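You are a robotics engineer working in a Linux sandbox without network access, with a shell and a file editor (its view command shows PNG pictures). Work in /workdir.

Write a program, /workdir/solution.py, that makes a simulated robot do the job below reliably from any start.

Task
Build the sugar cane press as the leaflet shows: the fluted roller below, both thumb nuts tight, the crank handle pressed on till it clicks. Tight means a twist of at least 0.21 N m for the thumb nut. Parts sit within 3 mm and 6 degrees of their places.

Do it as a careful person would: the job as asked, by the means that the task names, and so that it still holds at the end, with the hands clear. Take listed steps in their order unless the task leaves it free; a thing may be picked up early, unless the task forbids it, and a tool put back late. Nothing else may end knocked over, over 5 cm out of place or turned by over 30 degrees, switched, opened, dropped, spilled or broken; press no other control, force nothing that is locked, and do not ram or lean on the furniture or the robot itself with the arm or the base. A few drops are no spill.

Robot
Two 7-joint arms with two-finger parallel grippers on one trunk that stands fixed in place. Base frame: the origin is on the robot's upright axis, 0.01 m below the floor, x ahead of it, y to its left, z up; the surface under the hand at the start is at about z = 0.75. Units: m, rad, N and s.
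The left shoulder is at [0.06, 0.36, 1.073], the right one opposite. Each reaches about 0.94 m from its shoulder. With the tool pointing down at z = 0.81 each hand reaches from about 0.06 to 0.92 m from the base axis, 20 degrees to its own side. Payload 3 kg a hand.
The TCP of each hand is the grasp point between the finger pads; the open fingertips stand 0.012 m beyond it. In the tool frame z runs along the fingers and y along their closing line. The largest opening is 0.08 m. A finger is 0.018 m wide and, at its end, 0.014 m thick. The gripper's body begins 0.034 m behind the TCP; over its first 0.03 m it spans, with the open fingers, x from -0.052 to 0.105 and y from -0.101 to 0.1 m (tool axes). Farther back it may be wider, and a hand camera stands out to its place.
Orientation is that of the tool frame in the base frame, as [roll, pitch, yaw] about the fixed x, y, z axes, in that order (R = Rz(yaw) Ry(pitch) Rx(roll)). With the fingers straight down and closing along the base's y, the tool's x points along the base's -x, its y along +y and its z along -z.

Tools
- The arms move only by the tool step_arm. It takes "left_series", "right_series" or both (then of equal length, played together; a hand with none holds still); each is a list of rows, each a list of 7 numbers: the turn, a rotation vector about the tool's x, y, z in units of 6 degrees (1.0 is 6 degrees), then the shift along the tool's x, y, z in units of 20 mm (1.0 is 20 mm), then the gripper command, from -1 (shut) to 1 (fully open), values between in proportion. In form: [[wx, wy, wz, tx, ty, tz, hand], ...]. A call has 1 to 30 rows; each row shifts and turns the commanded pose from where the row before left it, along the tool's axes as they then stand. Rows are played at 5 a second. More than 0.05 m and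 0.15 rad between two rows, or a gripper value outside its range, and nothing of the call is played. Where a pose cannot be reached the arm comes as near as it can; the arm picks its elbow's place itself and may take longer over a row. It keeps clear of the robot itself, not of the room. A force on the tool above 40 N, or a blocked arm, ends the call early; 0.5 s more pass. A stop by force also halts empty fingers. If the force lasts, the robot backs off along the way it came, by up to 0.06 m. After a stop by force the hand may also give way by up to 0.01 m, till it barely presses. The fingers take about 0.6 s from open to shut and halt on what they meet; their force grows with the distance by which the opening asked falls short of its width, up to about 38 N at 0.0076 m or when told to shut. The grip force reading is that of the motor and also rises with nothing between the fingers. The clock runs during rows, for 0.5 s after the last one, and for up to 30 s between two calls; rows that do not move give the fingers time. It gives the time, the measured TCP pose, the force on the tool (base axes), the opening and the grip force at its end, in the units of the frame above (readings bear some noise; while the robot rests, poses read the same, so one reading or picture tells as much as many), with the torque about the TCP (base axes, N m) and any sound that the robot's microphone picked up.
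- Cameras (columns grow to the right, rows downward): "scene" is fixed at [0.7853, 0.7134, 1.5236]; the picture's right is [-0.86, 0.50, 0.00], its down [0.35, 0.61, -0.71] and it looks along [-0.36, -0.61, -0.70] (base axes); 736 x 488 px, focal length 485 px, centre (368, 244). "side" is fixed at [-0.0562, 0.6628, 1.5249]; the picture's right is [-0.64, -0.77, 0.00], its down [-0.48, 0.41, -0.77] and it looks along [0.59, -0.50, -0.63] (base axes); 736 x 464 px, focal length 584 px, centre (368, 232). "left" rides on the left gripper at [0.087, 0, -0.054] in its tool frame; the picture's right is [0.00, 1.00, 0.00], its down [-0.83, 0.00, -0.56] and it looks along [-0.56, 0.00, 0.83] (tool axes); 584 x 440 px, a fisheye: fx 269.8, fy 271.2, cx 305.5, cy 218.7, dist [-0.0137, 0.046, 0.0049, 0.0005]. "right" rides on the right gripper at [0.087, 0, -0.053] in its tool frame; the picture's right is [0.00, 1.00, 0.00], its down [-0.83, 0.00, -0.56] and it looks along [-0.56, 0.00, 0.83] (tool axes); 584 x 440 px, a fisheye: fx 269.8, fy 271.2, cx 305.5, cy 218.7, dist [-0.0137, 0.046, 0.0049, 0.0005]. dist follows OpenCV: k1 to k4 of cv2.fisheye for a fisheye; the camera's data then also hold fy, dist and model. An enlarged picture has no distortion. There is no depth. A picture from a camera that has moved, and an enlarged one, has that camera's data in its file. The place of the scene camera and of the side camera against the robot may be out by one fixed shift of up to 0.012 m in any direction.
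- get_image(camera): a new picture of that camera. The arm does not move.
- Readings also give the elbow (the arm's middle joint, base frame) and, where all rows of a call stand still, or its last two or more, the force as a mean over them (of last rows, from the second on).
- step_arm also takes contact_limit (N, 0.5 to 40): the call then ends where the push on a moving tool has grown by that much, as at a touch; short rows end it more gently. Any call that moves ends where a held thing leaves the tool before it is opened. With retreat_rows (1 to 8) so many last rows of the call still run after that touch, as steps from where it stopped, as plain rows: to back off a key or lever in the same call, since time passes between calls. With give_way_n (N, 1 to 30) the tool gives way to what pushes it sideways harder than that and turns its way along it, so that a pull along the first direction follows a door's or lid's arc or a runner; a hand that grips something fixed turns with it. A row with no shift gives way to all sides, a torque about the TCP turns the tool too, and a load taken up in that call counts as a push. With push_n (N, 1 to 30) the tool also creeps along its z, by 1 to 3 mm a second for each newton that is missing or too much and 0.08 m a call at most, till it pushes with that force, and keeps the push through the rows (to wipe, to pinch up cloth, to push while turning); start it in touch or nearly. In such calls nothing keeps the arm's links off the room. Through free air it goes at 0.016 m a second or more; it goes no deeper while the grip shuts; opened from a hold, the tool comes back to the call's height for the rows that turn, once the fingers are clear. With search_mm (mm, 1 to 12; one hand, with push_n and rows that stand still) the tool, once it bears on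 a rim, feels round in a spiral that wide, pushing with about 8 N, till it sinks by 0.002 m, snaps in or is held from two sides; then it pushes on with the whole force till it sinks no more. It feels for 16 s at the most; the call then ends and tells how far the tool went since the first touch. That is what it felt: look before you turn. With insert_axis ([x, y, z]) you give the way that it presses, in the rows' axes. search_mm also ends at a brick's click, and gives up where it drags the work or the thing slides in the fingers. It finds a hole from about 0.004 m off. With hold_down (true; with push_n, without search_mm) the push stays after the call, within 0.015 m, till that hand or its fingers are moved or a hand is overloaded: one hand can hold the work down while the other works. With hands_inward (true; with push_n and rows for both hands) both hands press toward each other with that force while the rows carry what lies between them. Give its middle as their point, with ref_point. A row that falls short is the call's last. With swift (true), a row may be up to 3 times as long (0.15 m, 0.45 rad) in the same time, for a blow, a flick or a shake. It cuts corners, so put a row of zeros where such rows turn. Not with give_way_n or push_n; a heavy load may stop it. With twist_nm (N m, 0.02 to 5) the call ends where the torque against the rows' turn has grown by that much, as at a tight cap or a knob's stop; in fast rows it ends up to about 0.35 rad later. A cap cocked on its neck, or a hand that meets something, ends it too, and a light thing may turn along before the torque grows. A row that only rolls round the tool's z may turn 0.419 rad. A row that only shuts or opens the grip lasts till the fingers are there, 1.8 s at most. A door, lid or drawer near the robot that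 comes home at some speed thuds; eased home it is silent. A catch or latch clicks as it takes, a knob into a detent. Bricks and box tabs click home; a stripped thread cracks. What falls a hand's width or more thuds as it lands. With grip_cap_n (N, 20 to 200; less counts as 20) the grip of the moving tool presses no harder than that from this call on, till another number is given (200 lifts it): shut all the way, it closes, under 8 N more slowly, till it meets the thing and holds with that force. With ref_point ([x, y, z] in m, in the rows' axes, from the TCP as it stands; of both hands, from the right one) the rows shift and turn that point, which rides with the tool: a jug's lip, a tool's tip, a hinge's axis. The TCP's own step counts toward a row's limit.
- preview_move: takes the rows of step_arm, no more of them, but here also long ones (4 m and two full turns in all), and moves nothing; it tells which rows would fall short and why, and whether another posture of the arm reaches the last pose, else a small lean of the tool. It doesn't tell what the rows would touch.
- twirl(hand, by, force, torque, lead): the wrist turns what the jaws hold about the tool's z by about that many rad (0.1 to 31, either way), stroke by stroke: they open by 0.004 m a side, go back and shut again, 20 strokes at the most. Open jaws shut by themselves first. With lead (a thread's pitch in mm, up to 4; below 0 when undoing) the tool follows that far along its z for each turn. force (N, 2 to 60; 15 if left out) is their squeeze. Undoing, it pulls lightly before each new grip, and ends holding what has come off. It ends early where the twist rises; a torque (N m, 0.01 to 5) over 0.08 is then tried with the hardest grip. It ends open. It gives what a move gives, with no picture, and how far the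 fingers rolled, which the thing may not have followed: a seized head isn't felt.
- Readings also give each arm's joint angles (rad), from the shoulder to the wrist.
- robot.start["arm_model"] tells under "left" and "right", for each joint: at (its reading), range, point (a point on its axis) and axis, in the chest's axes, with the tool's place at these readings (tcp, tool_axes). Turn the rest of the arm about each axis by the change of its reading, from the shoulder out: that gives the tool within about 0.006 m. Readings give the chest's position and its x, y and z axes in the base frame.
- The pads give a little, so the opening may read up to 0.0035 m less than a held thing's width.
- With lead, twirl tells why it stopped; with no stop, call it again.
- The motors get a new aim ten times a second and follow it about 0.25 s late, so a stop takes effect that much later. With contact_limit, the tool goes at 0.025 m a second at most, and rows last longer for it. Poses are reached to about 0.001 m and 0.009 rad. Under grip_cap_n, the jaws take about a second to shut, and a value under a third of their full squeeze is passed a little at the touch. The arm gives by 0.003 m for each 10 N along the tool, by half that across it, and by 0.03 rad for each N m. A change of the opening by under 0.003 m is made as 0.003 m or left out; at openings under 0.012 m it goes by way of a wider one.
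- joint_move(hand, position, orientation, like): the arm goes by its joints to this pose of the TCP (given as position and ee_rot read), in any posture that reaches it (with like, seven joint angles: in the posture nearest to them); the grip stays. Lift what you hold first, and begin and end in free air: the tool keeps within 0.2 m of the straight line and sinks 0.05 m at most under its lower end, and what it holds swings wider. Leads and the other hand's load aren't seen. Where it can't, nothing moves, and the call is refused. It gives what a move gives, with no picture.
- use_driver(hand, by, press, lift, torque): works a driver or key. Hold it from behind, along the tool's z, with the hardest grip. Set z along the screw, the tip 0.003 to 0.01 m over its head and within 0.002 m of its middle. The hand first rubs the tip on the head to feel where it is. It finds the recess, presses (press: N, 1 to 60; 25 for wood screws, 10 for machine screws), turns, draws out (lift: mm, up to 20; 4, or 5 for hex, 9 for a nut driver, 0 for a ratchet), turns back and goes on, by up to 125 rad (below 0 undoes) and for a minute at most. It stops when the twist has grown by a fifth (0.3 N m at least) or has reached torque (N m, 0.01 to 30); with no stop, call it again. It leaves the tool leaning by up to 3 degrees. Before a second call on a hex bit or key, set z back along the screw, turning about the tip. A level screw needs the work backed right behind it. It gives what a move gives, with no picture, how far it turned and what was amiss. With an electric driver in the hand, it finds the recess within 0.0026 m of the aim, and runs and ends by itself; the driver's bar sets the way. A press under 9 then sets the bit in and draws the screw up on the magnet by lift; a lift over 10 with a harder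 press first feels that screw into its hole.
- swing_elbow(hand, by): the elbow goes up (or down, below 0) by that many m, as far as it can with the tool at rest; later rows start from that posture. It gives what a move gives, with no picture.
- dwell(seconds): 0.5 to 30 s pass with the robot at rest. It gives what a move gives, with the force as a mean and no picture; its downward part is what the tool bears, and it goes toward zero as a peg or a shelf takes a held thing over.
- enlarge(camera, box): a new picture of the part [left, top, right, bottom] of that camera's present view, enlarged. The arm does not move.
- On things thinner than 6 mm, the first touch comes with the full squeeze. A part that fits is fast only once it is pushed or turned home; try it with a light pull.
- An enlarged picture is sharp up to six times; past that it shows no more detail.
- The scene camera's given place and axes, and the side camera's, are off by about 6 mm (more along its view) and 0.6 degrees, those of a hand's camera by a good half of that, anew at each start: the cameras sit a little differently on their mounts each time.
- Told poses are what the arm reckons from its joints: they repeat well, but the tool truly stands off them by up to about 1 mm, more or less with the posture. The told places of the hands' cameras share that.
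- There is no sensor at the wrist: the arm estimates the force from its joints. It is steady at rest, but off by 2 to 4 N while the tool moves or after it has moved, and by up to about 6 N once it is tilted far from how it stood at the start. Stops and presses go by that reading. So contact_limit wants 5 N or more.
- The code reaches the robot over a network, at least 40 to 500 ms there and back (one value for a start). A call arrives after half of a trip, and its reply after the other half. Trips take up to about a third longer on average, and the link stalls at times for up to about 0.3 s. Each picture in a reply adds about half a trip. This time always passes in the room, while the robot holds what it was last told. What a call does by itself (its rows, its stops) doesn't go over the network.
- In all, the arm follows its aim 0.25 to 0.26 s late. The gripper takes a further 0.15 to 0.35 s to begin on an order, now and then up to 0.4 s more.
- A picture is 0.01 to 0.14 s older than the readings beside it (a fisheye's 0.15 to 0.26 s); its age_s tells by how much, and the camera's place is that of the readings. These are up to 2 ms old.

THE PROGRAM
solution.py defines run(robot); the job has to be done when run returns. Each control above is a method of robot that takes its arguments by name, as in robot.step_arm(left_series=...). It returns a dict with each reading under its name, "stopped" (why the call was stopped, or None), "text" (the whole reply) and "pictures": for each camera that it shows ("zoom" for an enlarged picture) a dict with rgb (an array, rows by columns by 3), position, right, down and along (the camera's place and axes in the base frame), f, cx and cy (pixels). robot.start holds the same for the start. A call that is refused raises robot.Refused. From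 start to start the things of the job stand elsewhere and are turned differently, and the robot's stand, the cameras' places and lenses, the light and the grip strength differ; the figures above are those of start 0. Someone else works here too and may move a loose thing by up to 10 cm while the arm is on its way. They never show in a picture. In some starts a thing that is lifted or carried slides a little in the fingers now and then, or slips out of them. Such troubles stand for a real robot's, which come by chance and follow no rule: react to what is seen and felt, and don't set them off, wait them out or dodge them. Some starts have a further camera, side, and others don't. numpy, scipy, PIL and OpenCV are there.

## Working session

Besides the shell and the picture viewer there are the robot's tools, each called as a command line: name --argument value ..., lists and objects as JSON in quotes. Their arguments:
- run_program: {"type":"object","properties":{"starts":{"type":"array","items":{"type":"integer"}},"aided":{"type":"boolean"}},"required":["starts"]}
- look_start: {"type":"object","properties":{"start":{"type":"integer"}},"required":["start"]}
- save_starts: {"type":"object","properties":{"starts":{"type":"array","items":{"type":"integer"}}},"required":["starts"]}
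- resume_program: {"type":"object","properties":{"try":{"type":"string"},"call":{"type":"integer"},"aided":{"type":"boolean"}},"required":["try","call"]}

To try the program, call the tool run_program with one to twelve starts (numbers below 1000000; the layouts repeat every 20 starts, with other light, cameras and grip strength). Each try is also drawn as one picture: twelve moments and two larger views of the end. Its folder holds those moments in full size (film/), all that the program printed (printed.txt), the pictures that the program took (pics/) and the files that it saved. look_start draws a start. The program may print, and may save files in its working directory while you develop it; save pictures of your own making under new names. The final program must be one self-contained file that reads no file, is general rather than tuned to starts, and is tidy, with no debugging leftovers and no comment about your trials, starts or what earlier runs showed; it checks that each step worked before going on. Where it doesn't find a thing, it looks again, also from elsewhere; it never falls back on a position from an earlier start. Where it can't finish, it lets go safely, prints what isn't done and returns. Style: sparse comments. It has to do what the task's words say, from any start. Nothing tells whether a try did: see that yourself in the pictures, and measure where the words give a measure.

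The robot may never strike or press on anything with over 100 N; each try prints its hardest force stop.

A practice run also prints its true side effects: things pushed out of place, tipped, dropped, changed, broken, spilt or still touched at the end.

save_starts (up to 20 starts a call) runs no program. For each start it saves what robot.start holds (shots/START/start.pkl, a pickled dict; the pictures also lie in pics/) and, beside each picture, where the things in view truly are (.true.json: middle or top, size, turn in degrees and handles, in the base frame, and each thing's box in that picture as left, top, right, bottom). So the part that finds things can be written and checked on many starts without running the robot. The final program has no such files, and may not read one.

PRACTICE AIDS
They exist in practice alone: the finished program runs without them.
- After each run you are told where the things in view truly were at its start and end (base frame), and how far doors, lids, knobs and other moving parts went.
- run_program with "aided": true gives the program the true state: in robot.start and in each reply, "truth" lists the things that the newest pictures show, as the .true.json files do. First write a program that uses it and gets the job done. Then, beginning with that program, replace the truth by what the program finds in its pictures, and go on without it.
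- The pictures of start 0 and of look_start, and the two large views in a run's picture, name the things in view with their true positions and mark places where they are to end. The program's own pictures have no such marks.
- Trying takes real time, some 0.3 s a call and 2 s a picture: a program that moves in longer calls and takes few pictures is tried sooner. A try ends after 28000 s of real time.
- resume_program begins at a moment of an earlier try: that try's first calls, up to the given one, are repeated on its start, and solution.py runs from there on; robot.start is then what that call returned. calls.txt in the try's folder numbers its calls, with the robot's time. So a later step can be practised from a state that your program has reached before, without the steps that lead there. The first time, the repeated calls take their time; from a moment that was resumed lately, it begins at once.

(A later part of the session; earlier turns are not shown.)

```bash
cd /workdir && ls && wc -l src/* && cat mk.py && cat src/e_task.py
```

```text
build.sh
core.py
dg.py
ed.py
eye0.pkl
frames.pkl
lay.py
lib0.py
measure.py
mk.py
mont.py
o1.txt
o2.txt
off.py
offv.py
pics
runs
shots
solution.py
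src
src_v1
src_v2
start0
starts.txt
t1.py
t2.py
t3.py
t4.py
t5.py
t6.py
t7.py
t8.py
t9.py
tile.py
tr.py
tri.py
why.py
  246 src/a_geom.py
  223 src/b_parts.py
  343 src/c_vision.py
  198 src/d_arm.py
  740 src/e_task.py
   54 src/x_collect.py
   64 src/x_dev.py
   18 src/x_run.py
 1886 total
import os,sys,base64,pickle
# mk.py LAST [run_dir step]
src=''.join(open('src/'+f).read() for f in ('a_geom.py','b_parts.py','c_vision.py','d_arm.py','e_task.py','x_dev.py'))
open('core.py','w').write(src)
st=''
if len(sys.argv)>2:
    b=open('runs/%s/state%02d.pkl'%(sys.argv[2],int(sys.argv[3])),'rb').read(); st=base64.b64encode(b).decode(); print('resume at call',pickle.loads(b)['calls'])
open('solution.py','w').write(src+'STATE=%r\nLAST=%s\nDROPS=%s\n'%(st,sys.argv[1],os.environ.get('DROPS','{}'))+open('src/x_run.py').read())
# ---------------------------------------------------------------- the job

@dataclasses.dataclass(eq=False)
class Transfer:
    """An arm takes a part, turned by its symmetry S, to its seat, onto a face on the table, or onward to the other hand.

    back: from where it is brought up to the goal. away: the way it is lifted. held: its pose in the tool's axes.
    """
    arm: Arm
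    hold: Hold
    goal: np.ndarray
    back: np.ndarray
    cost: float
    face: int = None
    onward: object = None
    part: Thing = None
    S: np.ndarray = None
    away: np.ndarray = None
    opening: float = None
    held: np.ndarray = None

    @property
    def grasp(self):
        return self.part.T @ self.S @ self.hold.G

    @property
    def holding(self):
        return self.hold.fits(self.arm.width)

    @property
    def load(self):
        return carry(self.held, self.part.model.point[::5])

    @property
    def T(self):
        return self.arm.T @ self.held


class Terrain:
    """How high things reach over each spot of the table, with their outlines widened by a margin."""
    CELL = 4 * MM

    def __init__(self, frame, things, margin):
        self.to_cells = np.diag([1 / self.CELL, 1 / self.CELL, 1, 1]) @ shift(0.7, 0.7) @ inv(frame)
        patches, height = [], np.zeros((400, 300), np.float32)
        for thing in things:
            for shell in thing.model.shells:
                points = carry(self.to_cells @ thing.T, shell)
                patches += [(top, points[points[:, 2] > top - 0.02, :2]) for top in np.arange(points[:, 2].max(), 0, -0.02)]
        for top, points in sorted(patches, key=lambda patch: patch[0]):
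            cv2.fillConvexPoly(height, cv2.convexHull(points.round().astype(np.int32)), float(top))
        size = 2 * round(margin / self.CELL) + 1
        self.height = cv2.dilate(height, cv2.getStructuringElement(cv2.MORPH_ELLIPSE, (size, size)))

    def headroom(self, points):
        cells = carry(self.to_cells, points)
        u, v = (np.clip(cells[..., k].round().astype(int), 0, self.height.shape[1 - k] - 1) for k in (0, 1))
        return cells[..., 2] - self.height[v, u]

    def least_headroom(self, poses, points):
        return np.array([self.headroom(carry(T, points)).min() for T in poses])


class Bench:
    """What is known of the table, and the moves over it."""

    def __init__(self, robot):
        state = dict(robot.start)
        self.arms = [Arm(robot, name, state) for name in ("right", "left")]
        self.table, self.frame, self.carried = 0.75, None, None
        self.fixed, self.built, self.loose, self.missed, self.shunned = [], [], [], [], []

    def things(self, without=None):
        return [thing for thing in self.fixed + self.built + self.loose if thing is not without]

    def clearance(self, points, without=None, reach=0.008):
        reach = min(reach, points[:, 2].min() - self.table + 0.002)
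        for thing in self.things(without):
            reach = thing.distance(points, reach)
        return reach

    def hand_clearance(self, T, width, part):
        return self.clearance(carry(T, np.vstack([HAND_BODY, finger_points(width)])), part)

    def release_room(self, T, width, part, most_short):
        """The hand's clearance on its way down to T, and how far short of T it has to stop for that."""
        for short in np.arange(0, most_short + MM / 2, MM):
            room = self.hand_clearance(shift(z=short) @ T, width, part)
            if room >= 2 * MM:
                break
        above = (self.hand_clearance(shift(z=short + z) @ T, width, part) for z in np.arange(0.01, 0.1, 0.015))
        return min(room, *above), short

    def park(self, arm):
        middle = self.frame.T[1, 3] if self.frame else 0.0
        y = min(-0.38, middle - 0.34) if arm.name == "right" else 0.52
        goal = shift(0.38, y, self.table + 0.47) @ DOWN
        if apart(arm.T, goal)[0] > 0.03:
            arm.rise(self.table + 0.25)
            with contextlib.suppress(Setback):
                arm.rise(self.table + 0.35)
            arm.swing(goal)

    def make_way(self, arm):
        self.park(next(other for other in self.arms if other is not arm))

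    def route(self, arm, start, goal, load=None):
        """Up, across at the least height that clears everything, and down."""
        points = np.vstack([HAND_BODY[::4], finger_points(0.08)[::2], finger_points(0)[::2]])
        if load is not None:
            points = np.vstack([points, load])
        near = apart(start, goal)[0] < 0.08 and apart(start, goal)[1] < 0.3
        floor = max(T[2, 3] - carry(T, points)[:, 2].min() for T in (start, goal)) + (0.03 if near else 0.07)
        for height in self.table + floor + np.arange(0, 0.3, 0.02):
            a, b = (shift(z=max(0, height - T[2, 3])) @ T for T in (start, goal))
            swept = np.vstack([carry(T, points) for T in [a, *arm.course([b], 0.025, 0.2, a, eased=False)]])
            if self.clearance(swept, reach=0.02) >= 0.02:
                break
        return [a, b, goal]

    def travel(self, arm, goal):
        self.make_way(arm)
        arm.move(*self.route(arm, arm.T, goal))

    def on_bench(self, xs, ys):
        return carry(self.frame.T, [(x, y, 0) for x in xs for y in ys])

    def low_routes(self, transfer, goal):
        """Ways with one bend, first those that keep the load lowest over free table and away from its edge."""
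        arm, start, load = transfer.arm, transfer.arm.T, transfer.load[::3]
        tight, terrain = (Terrain(self.frame.T, self.things(), margin) for margin in (0.004, 0.016))
        points = np.vstack([HAND_BODY[::5], finger_points(transfer.hold.width)[::3], load])
        a, b = arm.split(start), arm.split(goal)
        bends = [a + t * (b - a) for t in (0.2, 0.5, 0.8)] + list(self.on_bench((-0.16, -0.1, 0, 0.12), np.arange(-0.3, 0.31, 0.075)))
        bends = [arm.join(np.r_[bend[:2], self.table + 0.1, (a + share * (b - a))[3:]]) for bend in bends for share in (0, 0.5, 1)]
        routes = []
        for bend, strain in zip(bends, arm.postures(bends)[1]):
            if strain < 1.5:
                poses = np.array([start, *arm.course([bend, goal], 0.016, 0.12, eased=False)])
                headroom = np.r_[tight.least_headroom(poses[:2], points), terrain.least_headroom(poses[2:], points)]
                poses[:, 2, 3] = maximum_filter1d(poses[:, 2, 3] - headroom + 0.014, 3)
                middles = (poses @ transfer.held @ np.r_[transfer.part.model.middle, 1])[:, :3]
                drop = middles[:, 2] - self.table
                to_edge = carry(inv(self.frame.T), middles)[:, 0] - BENCH_TOP[0, 0]
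                risk = drop + 0.1 * (terrain.headroom(middles) < drop - MM) + np.maximum(0.04 + drop - to_edge, 0)
                steps = np.linalg.norm(np.diff(middles, axis=0), axis=1).clip(0.016)
                routes.append((steps @ (risk[1:] + risk[:-1]) + 0.02 * strain, [*poses, goal]))
        return [route for _, route in sorted(routes, key=lambda route: route[0])]

    def bring(self, transfer, goal):
        """Carries the held part to the goal."""
        arm, goal = transfer.arm, goal @ inv(transfer.held)
        for route in self.low_routes(transfer, goal)[:12:3]:
            if arm.reaches([*route[:-2:len(route) // 24 + 1], *route[-2:]]):
                note("  carry", len(route), [int((T[2, 3] - self.table) / MM) for T in route[::3]])  #dev
                chaos(transfer, route)  #dev
                return arm.move(*route, stride=0.03, eased=False)
        note("  carry high")  #dev
        return arm.move(*self.route(arm, arm.T, goal, transfer.load), stride=0.025)

    def go_look(self, target, distance, slant=0, turn=0, arms=None):
        """Brings a camera to see the target from about that slant and turn. Gives its arm, or None."""
        choices = []
        for arm in arms or self.arms:
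            ways = list(itertools.product(range(-90, 91, 15), range(-24, 49, 8)))
            poses = [arm.aim(target, distance, arm.azimuth(target) + t * DEG, s * DEG) for t, s in ways]
            costs = arm.postures(poses)[1] + np.abs(np.subtract(ways, (turn, slant))) @ [0.02, 0.05]
            choices += [(cost + np.linalg.norm(arm.T[:3, 3] - target), arm, T) for cost, T in zip(costs, poses)]
        tried = 0
        for cost, arm, T in sorted(choices, key=lambda choice: choice[0]):
            if np.isfinite(cost) and tried < 6 and self.hand_clearance(T, 0.08, None) >= 0.008:
                tried += 1
                self.make_way(arm)
                if arm.reaches(self.route(arm, arm.T, T)):
                    self.travel(arm, T)
                    return arm
        return None

    def overviews(self, spots, arms=None, distance=0.46, **way):
        found = (self.go_look(np.array([x, y, self.table]), distance, arms=arms, **way) for x, y in spots)
        return [arm.view() for arm in found if arm]

    def close_ups(self, place, distance):
        return [view for slant, turn in ((0, -15), (24, 30)) for view in self.overviews([place[:2]], None, distance, slant=slant, turn=turn)]

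    def find_frame(self):
        for spot in ((0.55, -0.1), (0.72, -0.2), (0.45, -0.35), (0.55, 0.15), (0.55, 0.4)):
            views = self.overviews([spot], self.arms[:1] if spot[1] < 0 else self.arms[1:])
            self.frame = find_frame(views, self.table) if views else None
            if self.frame:
                self.fixed = [self.frame]
                return
        raise Setback("the press frame wasn't found")

    def calibrate(self, arm):
        views = []
        for turn, slant in ((0, 5), (-60, 35), (0, 45), (60, 35), (30, 20), (-30, 20), (0, -10)):
            if self.go_look(carry(self.frame.T, [0, 0, 0.075]), 0.36, slant, turn, [arm]):
                views.append(arm.view(self.frame.points(20), 0.015))
                arm.frame = calibrate(self.frame.T, views, arm.mount) if len(views) >= 4 else None
                if arm.frame is not None:
                    backward = np.argmax([fit(FRAME, arm.frame @ S, views, ANCHORED, 0.002)[1] for S in HALF_TURN])
                    self.frame.T, self.table = levelled(arm.frame @ HALF_TURN[backward]), arm.frame[2, 3]
                    if not backward:
                        note("calibrated", arm.name, show(arm.frame), arm.mount / MM)  #dev
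                        return views
        raise Setback(f"the {arm.name} camera's views of the frame don't agree")

    def tour(self, arm, spread=1.0, slant=0):
        """Views of this arm's half of the table."""
        across = np.repeat((-0.04, -0.3) if arm.name == "right" else (0.18, 0.42), 2)
        spots = carry(self.frame.T, spread * np.c_[(-0.12, 0.12, 0.12, -0.12), across, np.zeros(4)])
        return self.overviews(spots[:, :2], [arm], slant=slant)

    def survey(self):
        self.find_frame()
        close, views = [], []
        for arm in self.arms:
            close += self.calibrate(arm)
            views += self.tour(arm)
        self.fixed += [find_leaflet(views + close, self.frame.T), Thing(SURROUNDINGS, self.frame.T)]
        del close
        self.take_stock(views)
        self.search()

    def screens(self, without=None):
        return [thing for thing in [self.frame, *self.built, *self.loose] if thing is not without]

    def misses(self, part):
        """How often such a part was sought in vain at that place."""
        return sum(part.kind is other.kind and part.overlaps(other) for other in self.missed)

    def lacking(self):
        known = [part.kind for part in self.loose + self.built if part.score > 0.55]
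        return [kind for kind in ORDER if known.count(kind) < len(kind.seats)]

    def take_stock(self, views, any_face=()):
        """Replaces the loose parts by what the views show, keeping those that lie outside them."""
        wanted = {kind: len(kind.seats) - sum(part.kind is kind for part in self.built) for kind in ORDER}
        sought = [(kind, face) for kind in ORDER if wanted[kind] for face in range(len(kind.faces) if kind in any_face else 1)]
        screens = [*self.fixed[:2], *self.built]
        found = find_parts(views, self.frame.T, sought, screens, self.fixed[3:]) if views else []
        for part in found:
            part.score -= 0.08 * self.misses(part)
        for part in self.loose:
            if not any(part.overlaps(other) and other.score > part.score - 0.15 for other in found):
                if best_views(part.model, part.T, views, screens):
                    part.score = min(part.score - 0.15, 0.55)
                found = [other for other in found if not part.overlaps(other)] + [part]
        old = self.loose  #dev
        self.loose = []
        for part in sorted(found, key=lambda part: -part.score):
            if not old or part.kind in any_face: note("  found", part.kind.name, part.face, show(part.T), round(part.score, 2), wanted[part.kind], "old" * (part in old))  #dev
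            if wanted[part.kind] and part.score > 0.45:
                wanted[part.kind] -= 1
                self.loose.append(part)
                if part.kind.rest and part.face == 0 and all(apart(part.T, rest.T)[0] > 0.005 for rest in self.fixed):
                    self.fixed.append(Thing(part.kind.rest, part.T))

    def search(self, near=None):
        """Looks for what is lacking: near a place, then all over the table from several sides."""
        for way in [None] * (near is not None) + [(1, 16), (1.3, 0), (0.7, -16)]:
            lacking, known = self.lacking(), [part.middle for part in self.loose if part.score > 0.55]
            if not lacking:
                break
            views = [view for arm in self.arms for view in self.tour(arm, *way)] if way else self.close_ups(near, 0.4)
            self.take_stock(views, lacking)
            for part in list(self.loose):
                if part.score <= 0.55 or all(np.linalg.norm(part.middle - place) > 0.005 for place in known):
                    self.take_stock(self.close_ups(part.middle, 0.27), [part.kind])

    def effort(self, poses, fair=True):
< truncated lines 328-516 >
..., screens, arm.T[:3, 3]), views, GRIPPED, 0.002, screens, axes)
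        note("  in hand", round(best[1], 2), offset(transfer.held, inv(arm.T) @ best[0]) * UNITS, "SLID" if slid[1] > best[1] + 0.06 else "", round(slid[1], 2), offset(transfer.held, inv(arm.T) @ slid[0]) * UNITS)  #dev
        T, score, _ = slid if slid[1] > best[1] + 0.06 else best
        if score < 0.35:
            for v in views: snap("bad", v, Thing(model, T))  #dev
            raise Setback(f"the {transfer.part.kind.name} isn't seen in the hand")
        transfer.held = inv(arm.T) @ T

    def let_go(self, arm, opening):
        self.carried = None
        arm.grip(opening)
        arm.move(shift(z=0.05) @ arm.T)

    def put_down(self, transfer, goal, face):
        arm, part = transfer.arm, transfer.part
        self.bring(transfer, shift(z=0.02) @ goal)
        with contextlib.suppress(Setback):
            self.see_in_hand(transfer, [arm.view(carry(arm.T, transfer.load), 0.02)])
        arm.settle(shift(z=0.02) @ goal @ inv(transfer.held), transfer.held[None, :3, 3], (0.4 if part.kind is PLATE else 2) * MM)
        arm.feel(shift(z=-0.023) @ arm.T, 7)
        note("  put down", offset(goal, transfer.T) * UNITS)  #dev
        part.T, part.face = goal, face
        self.loose.append(part)
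        self.let_go(arm, transfer.opening)

    def put_back(self, transfer):
        self.put_down(transfer, transfer.part.T @ transfer.S, transfer.part.face)

    def hand_over(self, giving):
        taking, part = giving.onward, giving.part
        giver, taker = giving.arm, taking.arm
        self.bring(giving, giving.goal)
        self.see_in_hand(giving, [giver.view(carry(giver.T, giving.load), 0.02)])
        T = taker.frame @ inv(giver.frame) @ giving.T @ taking.S
        taker.opening = 0.04
        taker.move(T @ taking.hold.G @ shift(z=-0.12), T @ taking.hold.G @ shift(z=-0.04))
        seen, score, _ = fit(part.model, T, [taker.view(carry(T, part.model.point[::5]), 0.02)], ANCHORED, 0.004,
                             [hand_screen(giver.T, giver.width)])
        note("  handover", round(score, 2), offset(T, seen) * UNITS)  #dev
        T = seen if score > 0.5 else T
        taker.grip(taking.hold.wide)
        if not taker.feel(T @ taking.hold.G, 9):
            taker.grip(0.0)
        note("  taken", taker.width, taker.force, giver.force)  #dev
        if not taking.hold.fits(taker.width):
            taker.grip(taking.hold.wide)
            taker.move(taker.T @ shift(z=-0.12))
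            self.park(taker)
            raise Setback(f"the {part.kind.name} couldn't be handed over")
        taking.held, self.carried = inv(taker.T) @ T, taking
        giver.grip(giving.opening)
        giver.move(giver.T @ shift(z=-0.02), giver.T @ shift(z=-0.1), stride=0.02)
        self.park(giver)
        return taking

    def fetch(self, kind, goals, back):
        """Picks up a part so that it can go to one of the goals, taking a new grip on the way where needed."""
        endings = self.endings(kind, goals, back)
        for _ in range(6):
            parts = [part for part in self.loose if part.kind is kind]
            if not parts:
                raise Setback(f"no {kind.name} is in sight")
            transfer = (self.first_in_reach(self.transfers(part, endings) for part in parts)
                        or self.first_in_reach(self.transfers(part, self.handovers(part, endings)) for part in parts)
                        or self.first_in_reach(self.transfers(part, self.stopovers(part, endings)) for part in parts))
            self.shunned = [(transfer.arm, transfer.grasp)] if transfer else []
            if not transfer:
                raise self.lose(parts[0], "can't be taken as it seems to lie")
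            self.pick(transfer)
            if transfer.onward:
                return self.hand_over(transfer)
            if transfer.face is None:
                return transfer
            self.put_down(transfer, transfer.goal, transfer.face)
        raise Setback(f"no grip takes the {kind.name} to its seat")


class Assembly(Bench):
    def way_out(self, kind):
        return -self.frame.T[:3, 1] if kind is CRANK else UP

    def line_up(self, transfer, seat):
        """Sees the held part and the frame in the same pictures. Gives the seat's pose."""
        arm, points = transfer.arm, carry(transfer.arm.T, transfer.load)
        views = [arm.view(points, 0.02), arm.view(np.vstack([points, self.frame.points(20)]), 0.01)]
        self.see_in_hand(transfer, views)
        part = Thing(transfer.part.model, transfer.T)
        frame, score, _ = fit(FRAME, arm.frame, views, ANCHORED, 0.003, [part, *self.built])
        note("  frame", round(score, 2), offset(arm.frame @ seat, frame @ seat) * UNITS)  #dev
        for v in views: snap("line", v, part, Thing(FRAME, frame))  #dev
        return (frame if score > 0.4 else arm.frame) @ seat

    def insert(self, transfer, seat):
        """Lines the held part up and feels it into its guides. Gives the seat's pose."""
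        arm, kind = transfer.arm, transfer.part.kind
        out, (far, near) = self.way_out(kind), kind.stages
        self.bring(transfer, pose(far * out) @ arm.frame @ seat)
        points = kind.model.point
        marks = [[0, 0, 0], [0, -0.015, 0]] if kind is CRANK else points[points[:, 2] < 2 * MM][::7]
        goal = self.line_up(transfer, seat)
        arm.settle(pose(far * out) @ goal @ inv(transfer.held), carry(transfer.held, marks), 1.2 * MM, out)
        if arm.feel(pose((near - far) * out) @ arm.T, 9):
            arm.move(pose(0.004 * out) @ arm.T)
        for aside in (0, 0, 0.8 * MM, -0.8 * MM):
            goal = self.line_up(transfer, seat)
            tool = pose(aside * unit(np.cross(arm.T[:3, 1], out))) @ goal @ inv(transfer.held)
            room, short = self.release_room(self.frame.T @ seat @ inv(transfer.held), transfer.hold.loose, None, kind.short)
            if room < 0:
                raise Setback(f"the {kind.name} has shifted too far in the hand")
            arm.settle(pose(near * out) @ tool, carry(transfer.held, marks), kind.play, out)
            note("  settled", show(inv(goal) @ transfer.T), arm.force)  #dev
            end = pose(((short or -3 * MM) - (transfer.T - goal)[:3, 3] @ out) * out) @ arm.T
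            for _ in range(3):
                arm.feel(end, 8)
                gap = (transfer.T - goal)[:3, 3] @ out
                note("  lowered", show(inv(goal) @ transfer.T), arm.force, "wanted", round(short / MM))  #dev
                if gap < (kind.short if kind is NUT else short) + 2.5 * MM or gap > near - 9 * MM:
                    break
            if gap < kind.short + 2.5 * MM:
                return goal
            arm.move(pose((near - gap) * out) @ arm.T)
        raise Setback(f"the {kind.name} doesn't go in")

    def click_on(self, transfer, goal):
        """Presses the crank on till it snaps, then draws it back so that the roller sits midway."""
        arm, out = transfer.arm, self.way_out(CRANK)
        for force in (12, 19, 25, 30):
            reply = arm.play([arm.T] * 12, push_n=force, insert_axis=[*map(float, -out @ arm.T[:3, :3])])
            note("  pushed", force, show(inv(goal) @ transfer.T), arm.force)  #dev
            if clicked(reply):
                for _ in range(10):
                    depth, push = (goal - transfer.T)[:3, 3] @ out, arm.force @ out
                    if depth > 0.6 * MM and push > -3:
                        arm.play([pose((depth + max(push - 3, 0) * 0.3 * MM) * out) @ arm.T], pause=2)
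                        note("  drawn back", show(inv(goal) @ transfer.T), arm.force)  #dev
                return
        raise Setback("the crank handle didn't click")

    def seating(self, arm, part, seat):
        """How far the part sits from its seat, as a nudge in the press's axes, seen from above."""
        arm.opening = 0.08
        arm.rise(max(arm.T[2, 3] + 0.002, self.table + 0.21))
        home, screens = arm.frame @ seat, self.screens(part)
        views = [arm.view(carry(home, part.model.point[::5]), 0.025)]
        home = fit(FRAME, arm.frame, views, ANCHORED / 2, 0.003, [Thing(part.model, home), *screens[1:]])[0] @ seat
        T, score, _ = fit(part.model, home, views, RESTING, 0.003, screens)
        high = sweep(part.model, shift(z=0.018) @ home, views, grid(z=(0.015, MM)), MM, screens)
        high, rival, _ = fit(part.model, high, views, GUIDED, 0.002, screens)
        note("  seated", round(score, 2), show(inv(home) @ T), "high", round(rival, 2), show(inv(home) @ high))  #dev
        T = high if rival > score + 0.05 else T
        snap("seat", views[0], Thing(part.model, T))  #dev
        if max(score, rival) < 0.4:
            raise Setback(f"the {part.kind.name} isn't in its seat", home[:3, 3])
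        return T, home

    def reach_for(self, poses, width, part=None):
        """Takes the hand that best reaches one of the tool poses to 5 cm above it. Gives the arm and the pose."""
        choices = [(strain + 0.3 * np.linalg.norm(offset(arm.T, T)[:3]), arm, T)
                   for arm in self.arms for strain, T in zip(arm.postures(poses)[1], poses) if np.isfinite(strain)]
        for _, arm, T in sorted(choices, key=lambda choice: choice[0]):
            if self.release_room(T, width, part, 0)[0] >= 2 * MM:
                self.make_way(arm)
                T = arm.frame @ inv(self.frame.T) @ T
                if arm.reaches(self.route(arm, arm.T, T)):
                    arm.opening = width
                    self.travel(arm, shift(z=0.05) @ T)
                    return arm, T
        raise Setback("neither hand reaches the press")

    def tighten(self, nut, seat):
        """Runs the nut down and turns on till it resists with well over the twist asked for."""
        poses = [self.frame.T @ seat @ shift(z=0.016) @ rz(yaw * DEG) @ DOWN for yaw in range(0, 360, 30)]
        arm, T = self.reach_for(poses, 0.04, nut)
        seen, home = self.seating(arm, nut, seat)
        T = pose(home[:3, 3] + 0.0145 * UP, T[:3, :3])
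        arm.opening = 0.04
        arm.move(shift(z=0.032) @ T)
        arm.settle(shift(z=0.032) @ T, [[0, 0, 0]], 0.3 * MM)
        arm.feel(shift(z=max((seen - home)[2, 3], 0) - 0.0315) @ arm.T, 9)

        def resists(angle, squeeze, torque):
            reply = arm.call("twirl", hand=arm.name, by=angle, force=squeeze, torque=torque, lead=1.0)
            note("  twirl", torque, reply.get("fingers rolled"), reply.get("strokes"), (arm.T - home)[:3, 3] / MM, arm.force)  #dev
            return "twist" in str(reply["stopped"])

        for _ in range(4):
            if resists(14, 20, 0.25):
                break
            arm.move(shift(z=(arm.T - T)[2, 3]) @ T)
        for torque in (0.36, 0.3, 0.25):
            arm.move(T)
            tight = resists(1.5, 60, torque)
            if tight:
                break
        arm.move(shift(z=0.05) @ arm.T)
        if not tight or apart(*self.seating(arm, nut, seat))[0] > 2.5 * MM:
            raise Setback("the thumb nut isn't tight")

    def hang(self, crank, seat):
        """Brings the crank's handle straight down between the closing fingers."""
        crank.T = self.frame.T @ seat @ ry(90 * DEG)
        poses = [self.frame.T @ seat @ shift(0, -0.055, -0.047) @ rz(90 * DEG) @ ry(-tilt * DEG) @ DOWN for tilt in (22, 30, 38)]
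        poses += [self.frame.T @ seat @ shift(0, -0.06, -0.047) @ rz(-90 * DEG) @ ry(tilt * DEG) @ DOWN for tilt in (38, 45)]
        arm, T = self.reach_for(poses, 0.08)
        arm.feel(T, 9)
        for opening in (0.06, 0.042, 0.025, 0.04):
            arm.grip(opening)
            note("  hang", arm.width, arm.force, offset(T, arm.T) * UNITS)  #dev
        arm.opening = 0.08
        arm.move(arm.T @ shift(z=-0.06))
        views = [arm.view(crank.points(5), 0.025)]
        steps = grid(y=(0.003, MM), ry=(40 * DEG, 2 * DEG)) @ in_axes(self.frame.T[:3, :3]).T
        T = sweep(crank.model, crank.T, views, steps, 0.002, self.screens(crank), crank.T[:3, 3])
        T, score, _ = fit(crank.model, T, views, HINGED, 0.003, self.screens(crank), self.frame.T[:3, :3])
        note("  hung", round(score, 2), offset(crank.T, T) * UNITS)  #dev
        snap("hang", views[0], Thing(crank.model, T))  #dev
        if score < 0.35 or apart(crank.T, T)[1] > 5 * DEG:
            raise Setback("the crank handle doesn't hang straight down")

    def place(self, kind, seat):
        """Takes a loose part of this kind and puts it into the seat."""
        back = kind.stages[0] * self.way_out(kind)
        goals = [self.frame.T @ seat @ ry(roll * DEG) for roll in ((0, 20, -20, 180, 160, 200) if kind is CRANK else (0,))]
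        transfer = self.fetch(kind, goals, back)
        part = Thing(kind.model, transfer.goal, kind, 1.0, 0)
        try:
            goal = self.insert(transfer, inv(self.frame.T) @ transfer.goal)
            if kind is CRANK:
                self.click_on(transfer, goal)
        except Setback:
            over_seat = np.linalg.norm((transfer.T - transfer.goal)[:2, 3]) < 0.01
            if transfer.holding or kind is CRANK or not over_seat:
                raise
        self.let_go(transfer.arm, 0.06 if kind is CRANK else transfer.hold.loose)
        if kind is not CRANK:
            seen, home = self.seating(transfer.arm, part, seat)
            distance, angle = apart(seen, home)
            if distance > (9 if kind is NUT else 2.3) * MM or angle > 4 * DEG:
                part.T = seen
                self.loose.append(part)
                raise Setback(f"the {kind.name} sits {distance / MM:.1f} mm off")
        return part

    def recover(self, setback):
        """Sets down what is held, clears the hands and finds what was lost."""
        place, transfer = setback.place, self.carried
        if transfer and transfer.holding:
            self.put_back(transfer)
        elif transfer:
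            place, self.carried = transfer.arm.T[:3, 3], None
        for arm in self.arms:
            arm.rise(self.table + 0.25)
            arm.opening = 0.08
            if place is None:
                self.park(arm)
        self.search(place)

    def persist(self, step, *arguments):
        for tries_left in range(7, -1, -1):
            try:
                if self.carried:
                    raise Setback("a hand isn't free")
                return step(*arguments)
            except Setback as setback:
                note("SETBACK", setback)  #dev
                if not tries_left:
                    raise
                print(f"Trying again: {setback}.")
                with contextlib.suppress(Setback):
                    self.recover(setback)

    def install(self, kind, seat):
        part = self.persist(self.place, kind, seat)
        self.built.append(part)
        if kind in (NUT, CRANK):
            self.persist(self.tighten if kind is NUT else self.hang, part, seat)


def clicked(reply):
    return any(word in str(reply.get("heard")) for word in ("snap", "click"))
```

```bash
cd /workdir && cat src/d_arm.py
```

```text
# ---------------------------------------------------------------- an arm

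class Setback(Exception):
    """A step that didn't work and may be tried again; place is where a part was lost."""

    def __init__(self, message, place=None):
        super().__init__(message)
        self.place = place


class Arm:
    def __init__(self, robot, name, state):
        self.robot, self.name, self.state = robot, name, state
        self.sign = 1 if name == "right" else -1
        self.opening = 0.08
        self.mount, self.frame = np.zeros(6), None
        self.lens = robot.start["pictures"][name]
        axes = np.c_[self.lens["right"], self.lens["down"], self.lens["along"]]
        self.camera = inv(self.T) @ pose(self.lens["position"], axes)
        model = robot.start["arm_model"][name]
        chest = pose(robot.start["chest position"], np.array(robot.start["chest axes"]).T)
        self.rest, self.limits = np.array(model["at"]), np.array(model["range"]).T
        self.pivots, self.axes = carry(chest, model["point"]), unit(np.array(model["axis"]) @ chest[:3, :3].T)
        self.rest_tool = chest @ pose(model["tcp"], np.array(model["tool_axes"]).T)

    def read(self, key):
        return np.array(self.state[f"{self.name}_{key}"], float)

    @property
    def T(self):
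        return pose(self.read("position"), Rotation.from_euler("xyz", self.read("ee_rot")).as_matrix())

    @property
    def width(self):
        return float(self.read("width"))

    @property
    def force(self):
        return self.read("mean force" if f"{self.name}_mean force" in self.state else "wrist_force")

    def call(self, control, **arguments):
        try:
            reply = getattr(self.robot, control)(**arguments)
        except self.robot.Refused as refusal:
            raise Setback(f"{control} was refused: {refusal}") from None
        if f"{self.name}_position" in reply:
            self.state.clear()
            self.state.update(reply)
        return reply

    def azimuth(self, point):
        return np.arctan2(point[1] - self.pivots[0, 1], point[0] - self.pivots[0, 0])

    def split(self, T):
        """A tool pose as place, lean from straight down, and yaw counted within the wrist's range."""
        axis = np.cross([0, 0, -1], T[:3, 2])
        lean = unit(axis) * np.arctan2(np.linalg.norm(axis), -T[2, 2])
        middle = self.azimuth(T[:3, 3]) - self.sign * self.limits[:, 6].mean()
        yaw = heading(spin(-lean) @ T[:3, :3] @ DOWN[:3, :3])
        return np.r_[T[:3, 3], lean, middle + (yaw - middle + np.pi) % (2 * np.pi) - np.pi]

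    @staticmethod
    def join(x):
        return pose(x[:3], spin(x[3:6])) @ rz(x[6]) @ DOWN

    def chain(self, angles):
        turn, place = np.tile(np.eye(3), (len(angles), 1, 1)), np.zeros((len(angles), 3))
        pivots, axes = [], []
        for pivot, axis, change in zip(self.pivots, self.axes, (angles - self.rest).T):
            pivots.append(turn @ pivot + place)
            axes.append(turn @ axis)
            turn = turn @ spin(change[:, None] * axis)
            place = pivots[-1] - turn @ pivot
        return np.stack(pivots, 1), np.stack(axes, 1), turn @ self.rest_tool[:3, 3] + place, turn @ self.rest_tool[:3, :3]

    def postures(self, poses):
        """For each tool pose: joint angles, their strain (infinite out of reach) and points along the forearm."""
        poses = np.array(poses)
        angles = np.tile([0, 0.3, 0, 1.9, 0, 1.0, 0], (len(poses), 1))
        angles[:, 0] = [self.sign * self.azimuth(T[:3, 3]) for T in poses]
        angles[:, 6] = angles[:, 0] - [self.sign * self.split(T)[6] for T in poses]
        low, high = self.limits[0] + [0.1, 0.1, 0.1, 0.44, 0.1, 0.1, 0.1], self.limits[1] - 0.06
        ease = np.array([1, 1, 0.3, 1, 1, 1, 1])
        for _ in range(40):
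            pivots, axes, tcp, turn = self.chain(angles)
            error = np.c_[poses[:, :3, 3] - tcp, 0.3 * spin_of(poses[:, :3, :3] @ turn.transpose(0, 2, 1))]
            J = np.concatenate([np.cross(axes, tcp[:, None] - pivots), 0.3 * axes], 2) * ease[:, None]
            step = (J @ np.linalg.solve(J.transpose(0, 2, 1) @ J + 2e-4 * np.eye(6), error[..., None]))[..., 0] * ease
            angles = np.clip(angles + step / np.maximum(1, np.abs(step).max(1, keepdims=True) / 0.3), low, high)
        room = np.minimum(angles - low, high - angles)
        strain = (np.maximum(0, 1 - room / 0.3) ** 2).sum(1) + 3 * np.maximum(0, 0.5 - angles[:, 5])
        strain[np.linalg.norm(error, axis=1) > 0.002] = np.inf
        forearm = np.stack([unit(pivots[:, 3] - pivots[:, 5]), self.sign * axes[:, 5]], 1)
        return angles, strain, pivots[:, 5:6] + FOREARM @ forearm

    def course(self, goals, stride, turn, start=None, eased=True):
        """Poses, one to a row, along straight legs through the goals."""
        corners = np.array([self.split(T) for T in [self.T if start is None else start, *goals]])
        poses = []
        for a, b in zip(corners, corners[1:]):
            leg = b - a
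            length = max(np.linalg.norm(leg[:3]) / stride, (np.linalg.norm(leg[3:6]) + abs(leg[6])) / turn, 1e-6)
            pace = np.ones(int(np.ceil(length)))
            if eased and stride * length > 0.012:
                pace = np.r_[0.35, pace, 0.35]
            poses += [self.join(a + t * leg) for t in np.cumsum(pace) / pace.sum()]
        return poses

    def rows(self, poses):
        steps = [inv(A) @ B for A, B in zip([self.T, *poses], poses)]
        hand = float(np.clip(self.opening / 0.04 - 1, -1, 1))
        return [[*map(float, spin_of(S[:3, :3]) / (6 * DEG)), *map(float, S[:3, 3] / 0.02), hand] for S in steps]

    def reaches(self, goals):
        rows = self.rows(self.course(goals, 0.3, 1.3, eased=False))
        try:
            return "fall short" not in self.call("preview_move", **{self.name + "_series": rows[:30]})["text"]
        except Setback:
            return False

    def play(self, poses, pause=0, **options):
        rows = self.rows(poses + poses[-1:] * pause)
        for k in range(0, len(rows), 30):
            reply = self.call("step_arm", **{self.name + "_series": rows[k:k + 30]}, **options)
            if reply["stopped"]:
                break
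        return reply

    def move(self, *goals, stride=0.04, eased=True):
        stopped = self.play(self.course(goals, stride, 0.14, eased=eased), pause=1)["stopped"]
        distance, angle = apart(self.T, goals[-1])
        if stopped or distance > 0.008 or angle > 0.04:
            raise Setback(f"the {self.name} hand didn't arrive ({stopped or 'out of reach'})")

    def rise(self, height):
        if self.T[2, 3] < height - MM:
            self.move(shift(z=height - self.T[2, 3]) @ self.T)

    def swing(self, goal):
        """Goes to the goal through free air, into the arm's usual posture."""
        try:
            self.call("joint_move", hand=self.name, position=goal[:3, 3].tolist(), like=self.postures([goal])[0][0].tolist(),
                      orientation=Rotation.from_matrix(goal[:3, :3]).as_euler("xyz").tolist())
        except Setback:
            self.move(goal)

    def feel(self, goal, limit):
        """Goes slowly toward the goal. Tells whether a touch stopped it."""
        return bool(self.play(self.course([goal], 0.004, 0.03, eased=False), contact_limit=limit)["stopped"])

    def grip(self, opening, **options):
        self.opening = opening
        self.play([self.T], pause=2, **options)

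    def settle(self, goal, marks, tolerance, axis=(0, 0, 1)):
        """Brings the marks (tool axes) to where the goal has them, across the axis; a wiggle frees stuck joints."""
        for k in range(24):
            miss = carry(goal, marks) - carry(self.T, marks)
            along = miss @ axis
            across = np.linalg.norm(miss - np.outer(along, axis), axis=1).max()
            if across < tolerance * (1 + k / 16) and abs(along.mean()) < MM:
                if k > 5: note("  settle tries", k, round(across / MM, 2))  #dev
                return
            step = offset(self.T, goal) / min(k + 1, 3)
            wiggle = np.r_[3 * MM * (np.array(axis) + np.cross(axis, [np.cos(2.4 * k), np.sin(2.4 * k), np.sin(2.4 * k)])),
                           0, 0, 0.02 * (-1) ** k]
            if self.play([nudged(self.T, step + t * wiggle) for t in (1, 0.6, 0.25, 0)])["stopped"]:
                raise Setback("the hand was stopped while lining up")

    def aim(self, target, distance, yaw, slant, off_axis=15 * DEG):
        """The tool pose whose camera sees the target from this distance and slant, clear of the fingers."""
        pitch = np.arctan2(-self.camera[0, 2], self.camera[2, 2]) - slant - off_axis
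        turn = (rz(yaw) @ ry(pitch) @ DOWN)[:3, :3]
        eye = target - distance * carry(rz(yaw), [np.sin(slant), 0, -np.cos(slant)])
        return pose(eye - turn @ self.camera[:3, 3], turn)

    def view(self, points=None, margin=0.0):
        """An enlarged picture that takes in the points, or else all that lies clear of the fingers."""
        low, high = np.array([-0.62, -0.95]), np.array([0.62, 0.29])
        if points is not None:
            local = carry(inv(self.T @ self.camera @ pose(self.mount[:3], spin(self.mount[3:]))), points)
            depth = np.maximum(local[:, 2:], 0.03)
            low = np.clip(((local[:, :2] - margin) / depth).min(0), -1.0, 0.7)
            high = np.clip(((local[:, :2] + margin) / depth).max(0), low + 0.1, 1.0)
            spare = np.maximum(0.36 - (high - low), 0) / 2
            low, high = low - spare, high + spare
        corners = np.array([low, [high[0], low[1]], [low[0], high[1]], high])
        radius = np.linalg.norm(corners, axis=1, keepdims=True)
        if self.lens.get("model") == "fisheye":
            angle = np.arctan(radius)
            radius = angle * (1 + sum(k * angle ** (2 * n + 2) for n, k in enumerate(self.lens["dist"])))
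        u, v = (unit(corners) * radius * self.lens["f"] + [self.lens["cx"], self.lens["cy"]]).T
        height, width = self.lens["rgb"].shape[:2]
        edges = np.clip([max(u[0], u[2]), max(v[0], v[1]), min(u[1], u[3]), min(v[2], v[3])], 0, [width, height] * 2)
        picture = self.call("enlarge", camera=self.name, box=[int(round(e)) for e in edges])["pictures"]["zoom"]
        return View(picture, self.mount, hand_screen(self.T, self.width))
```

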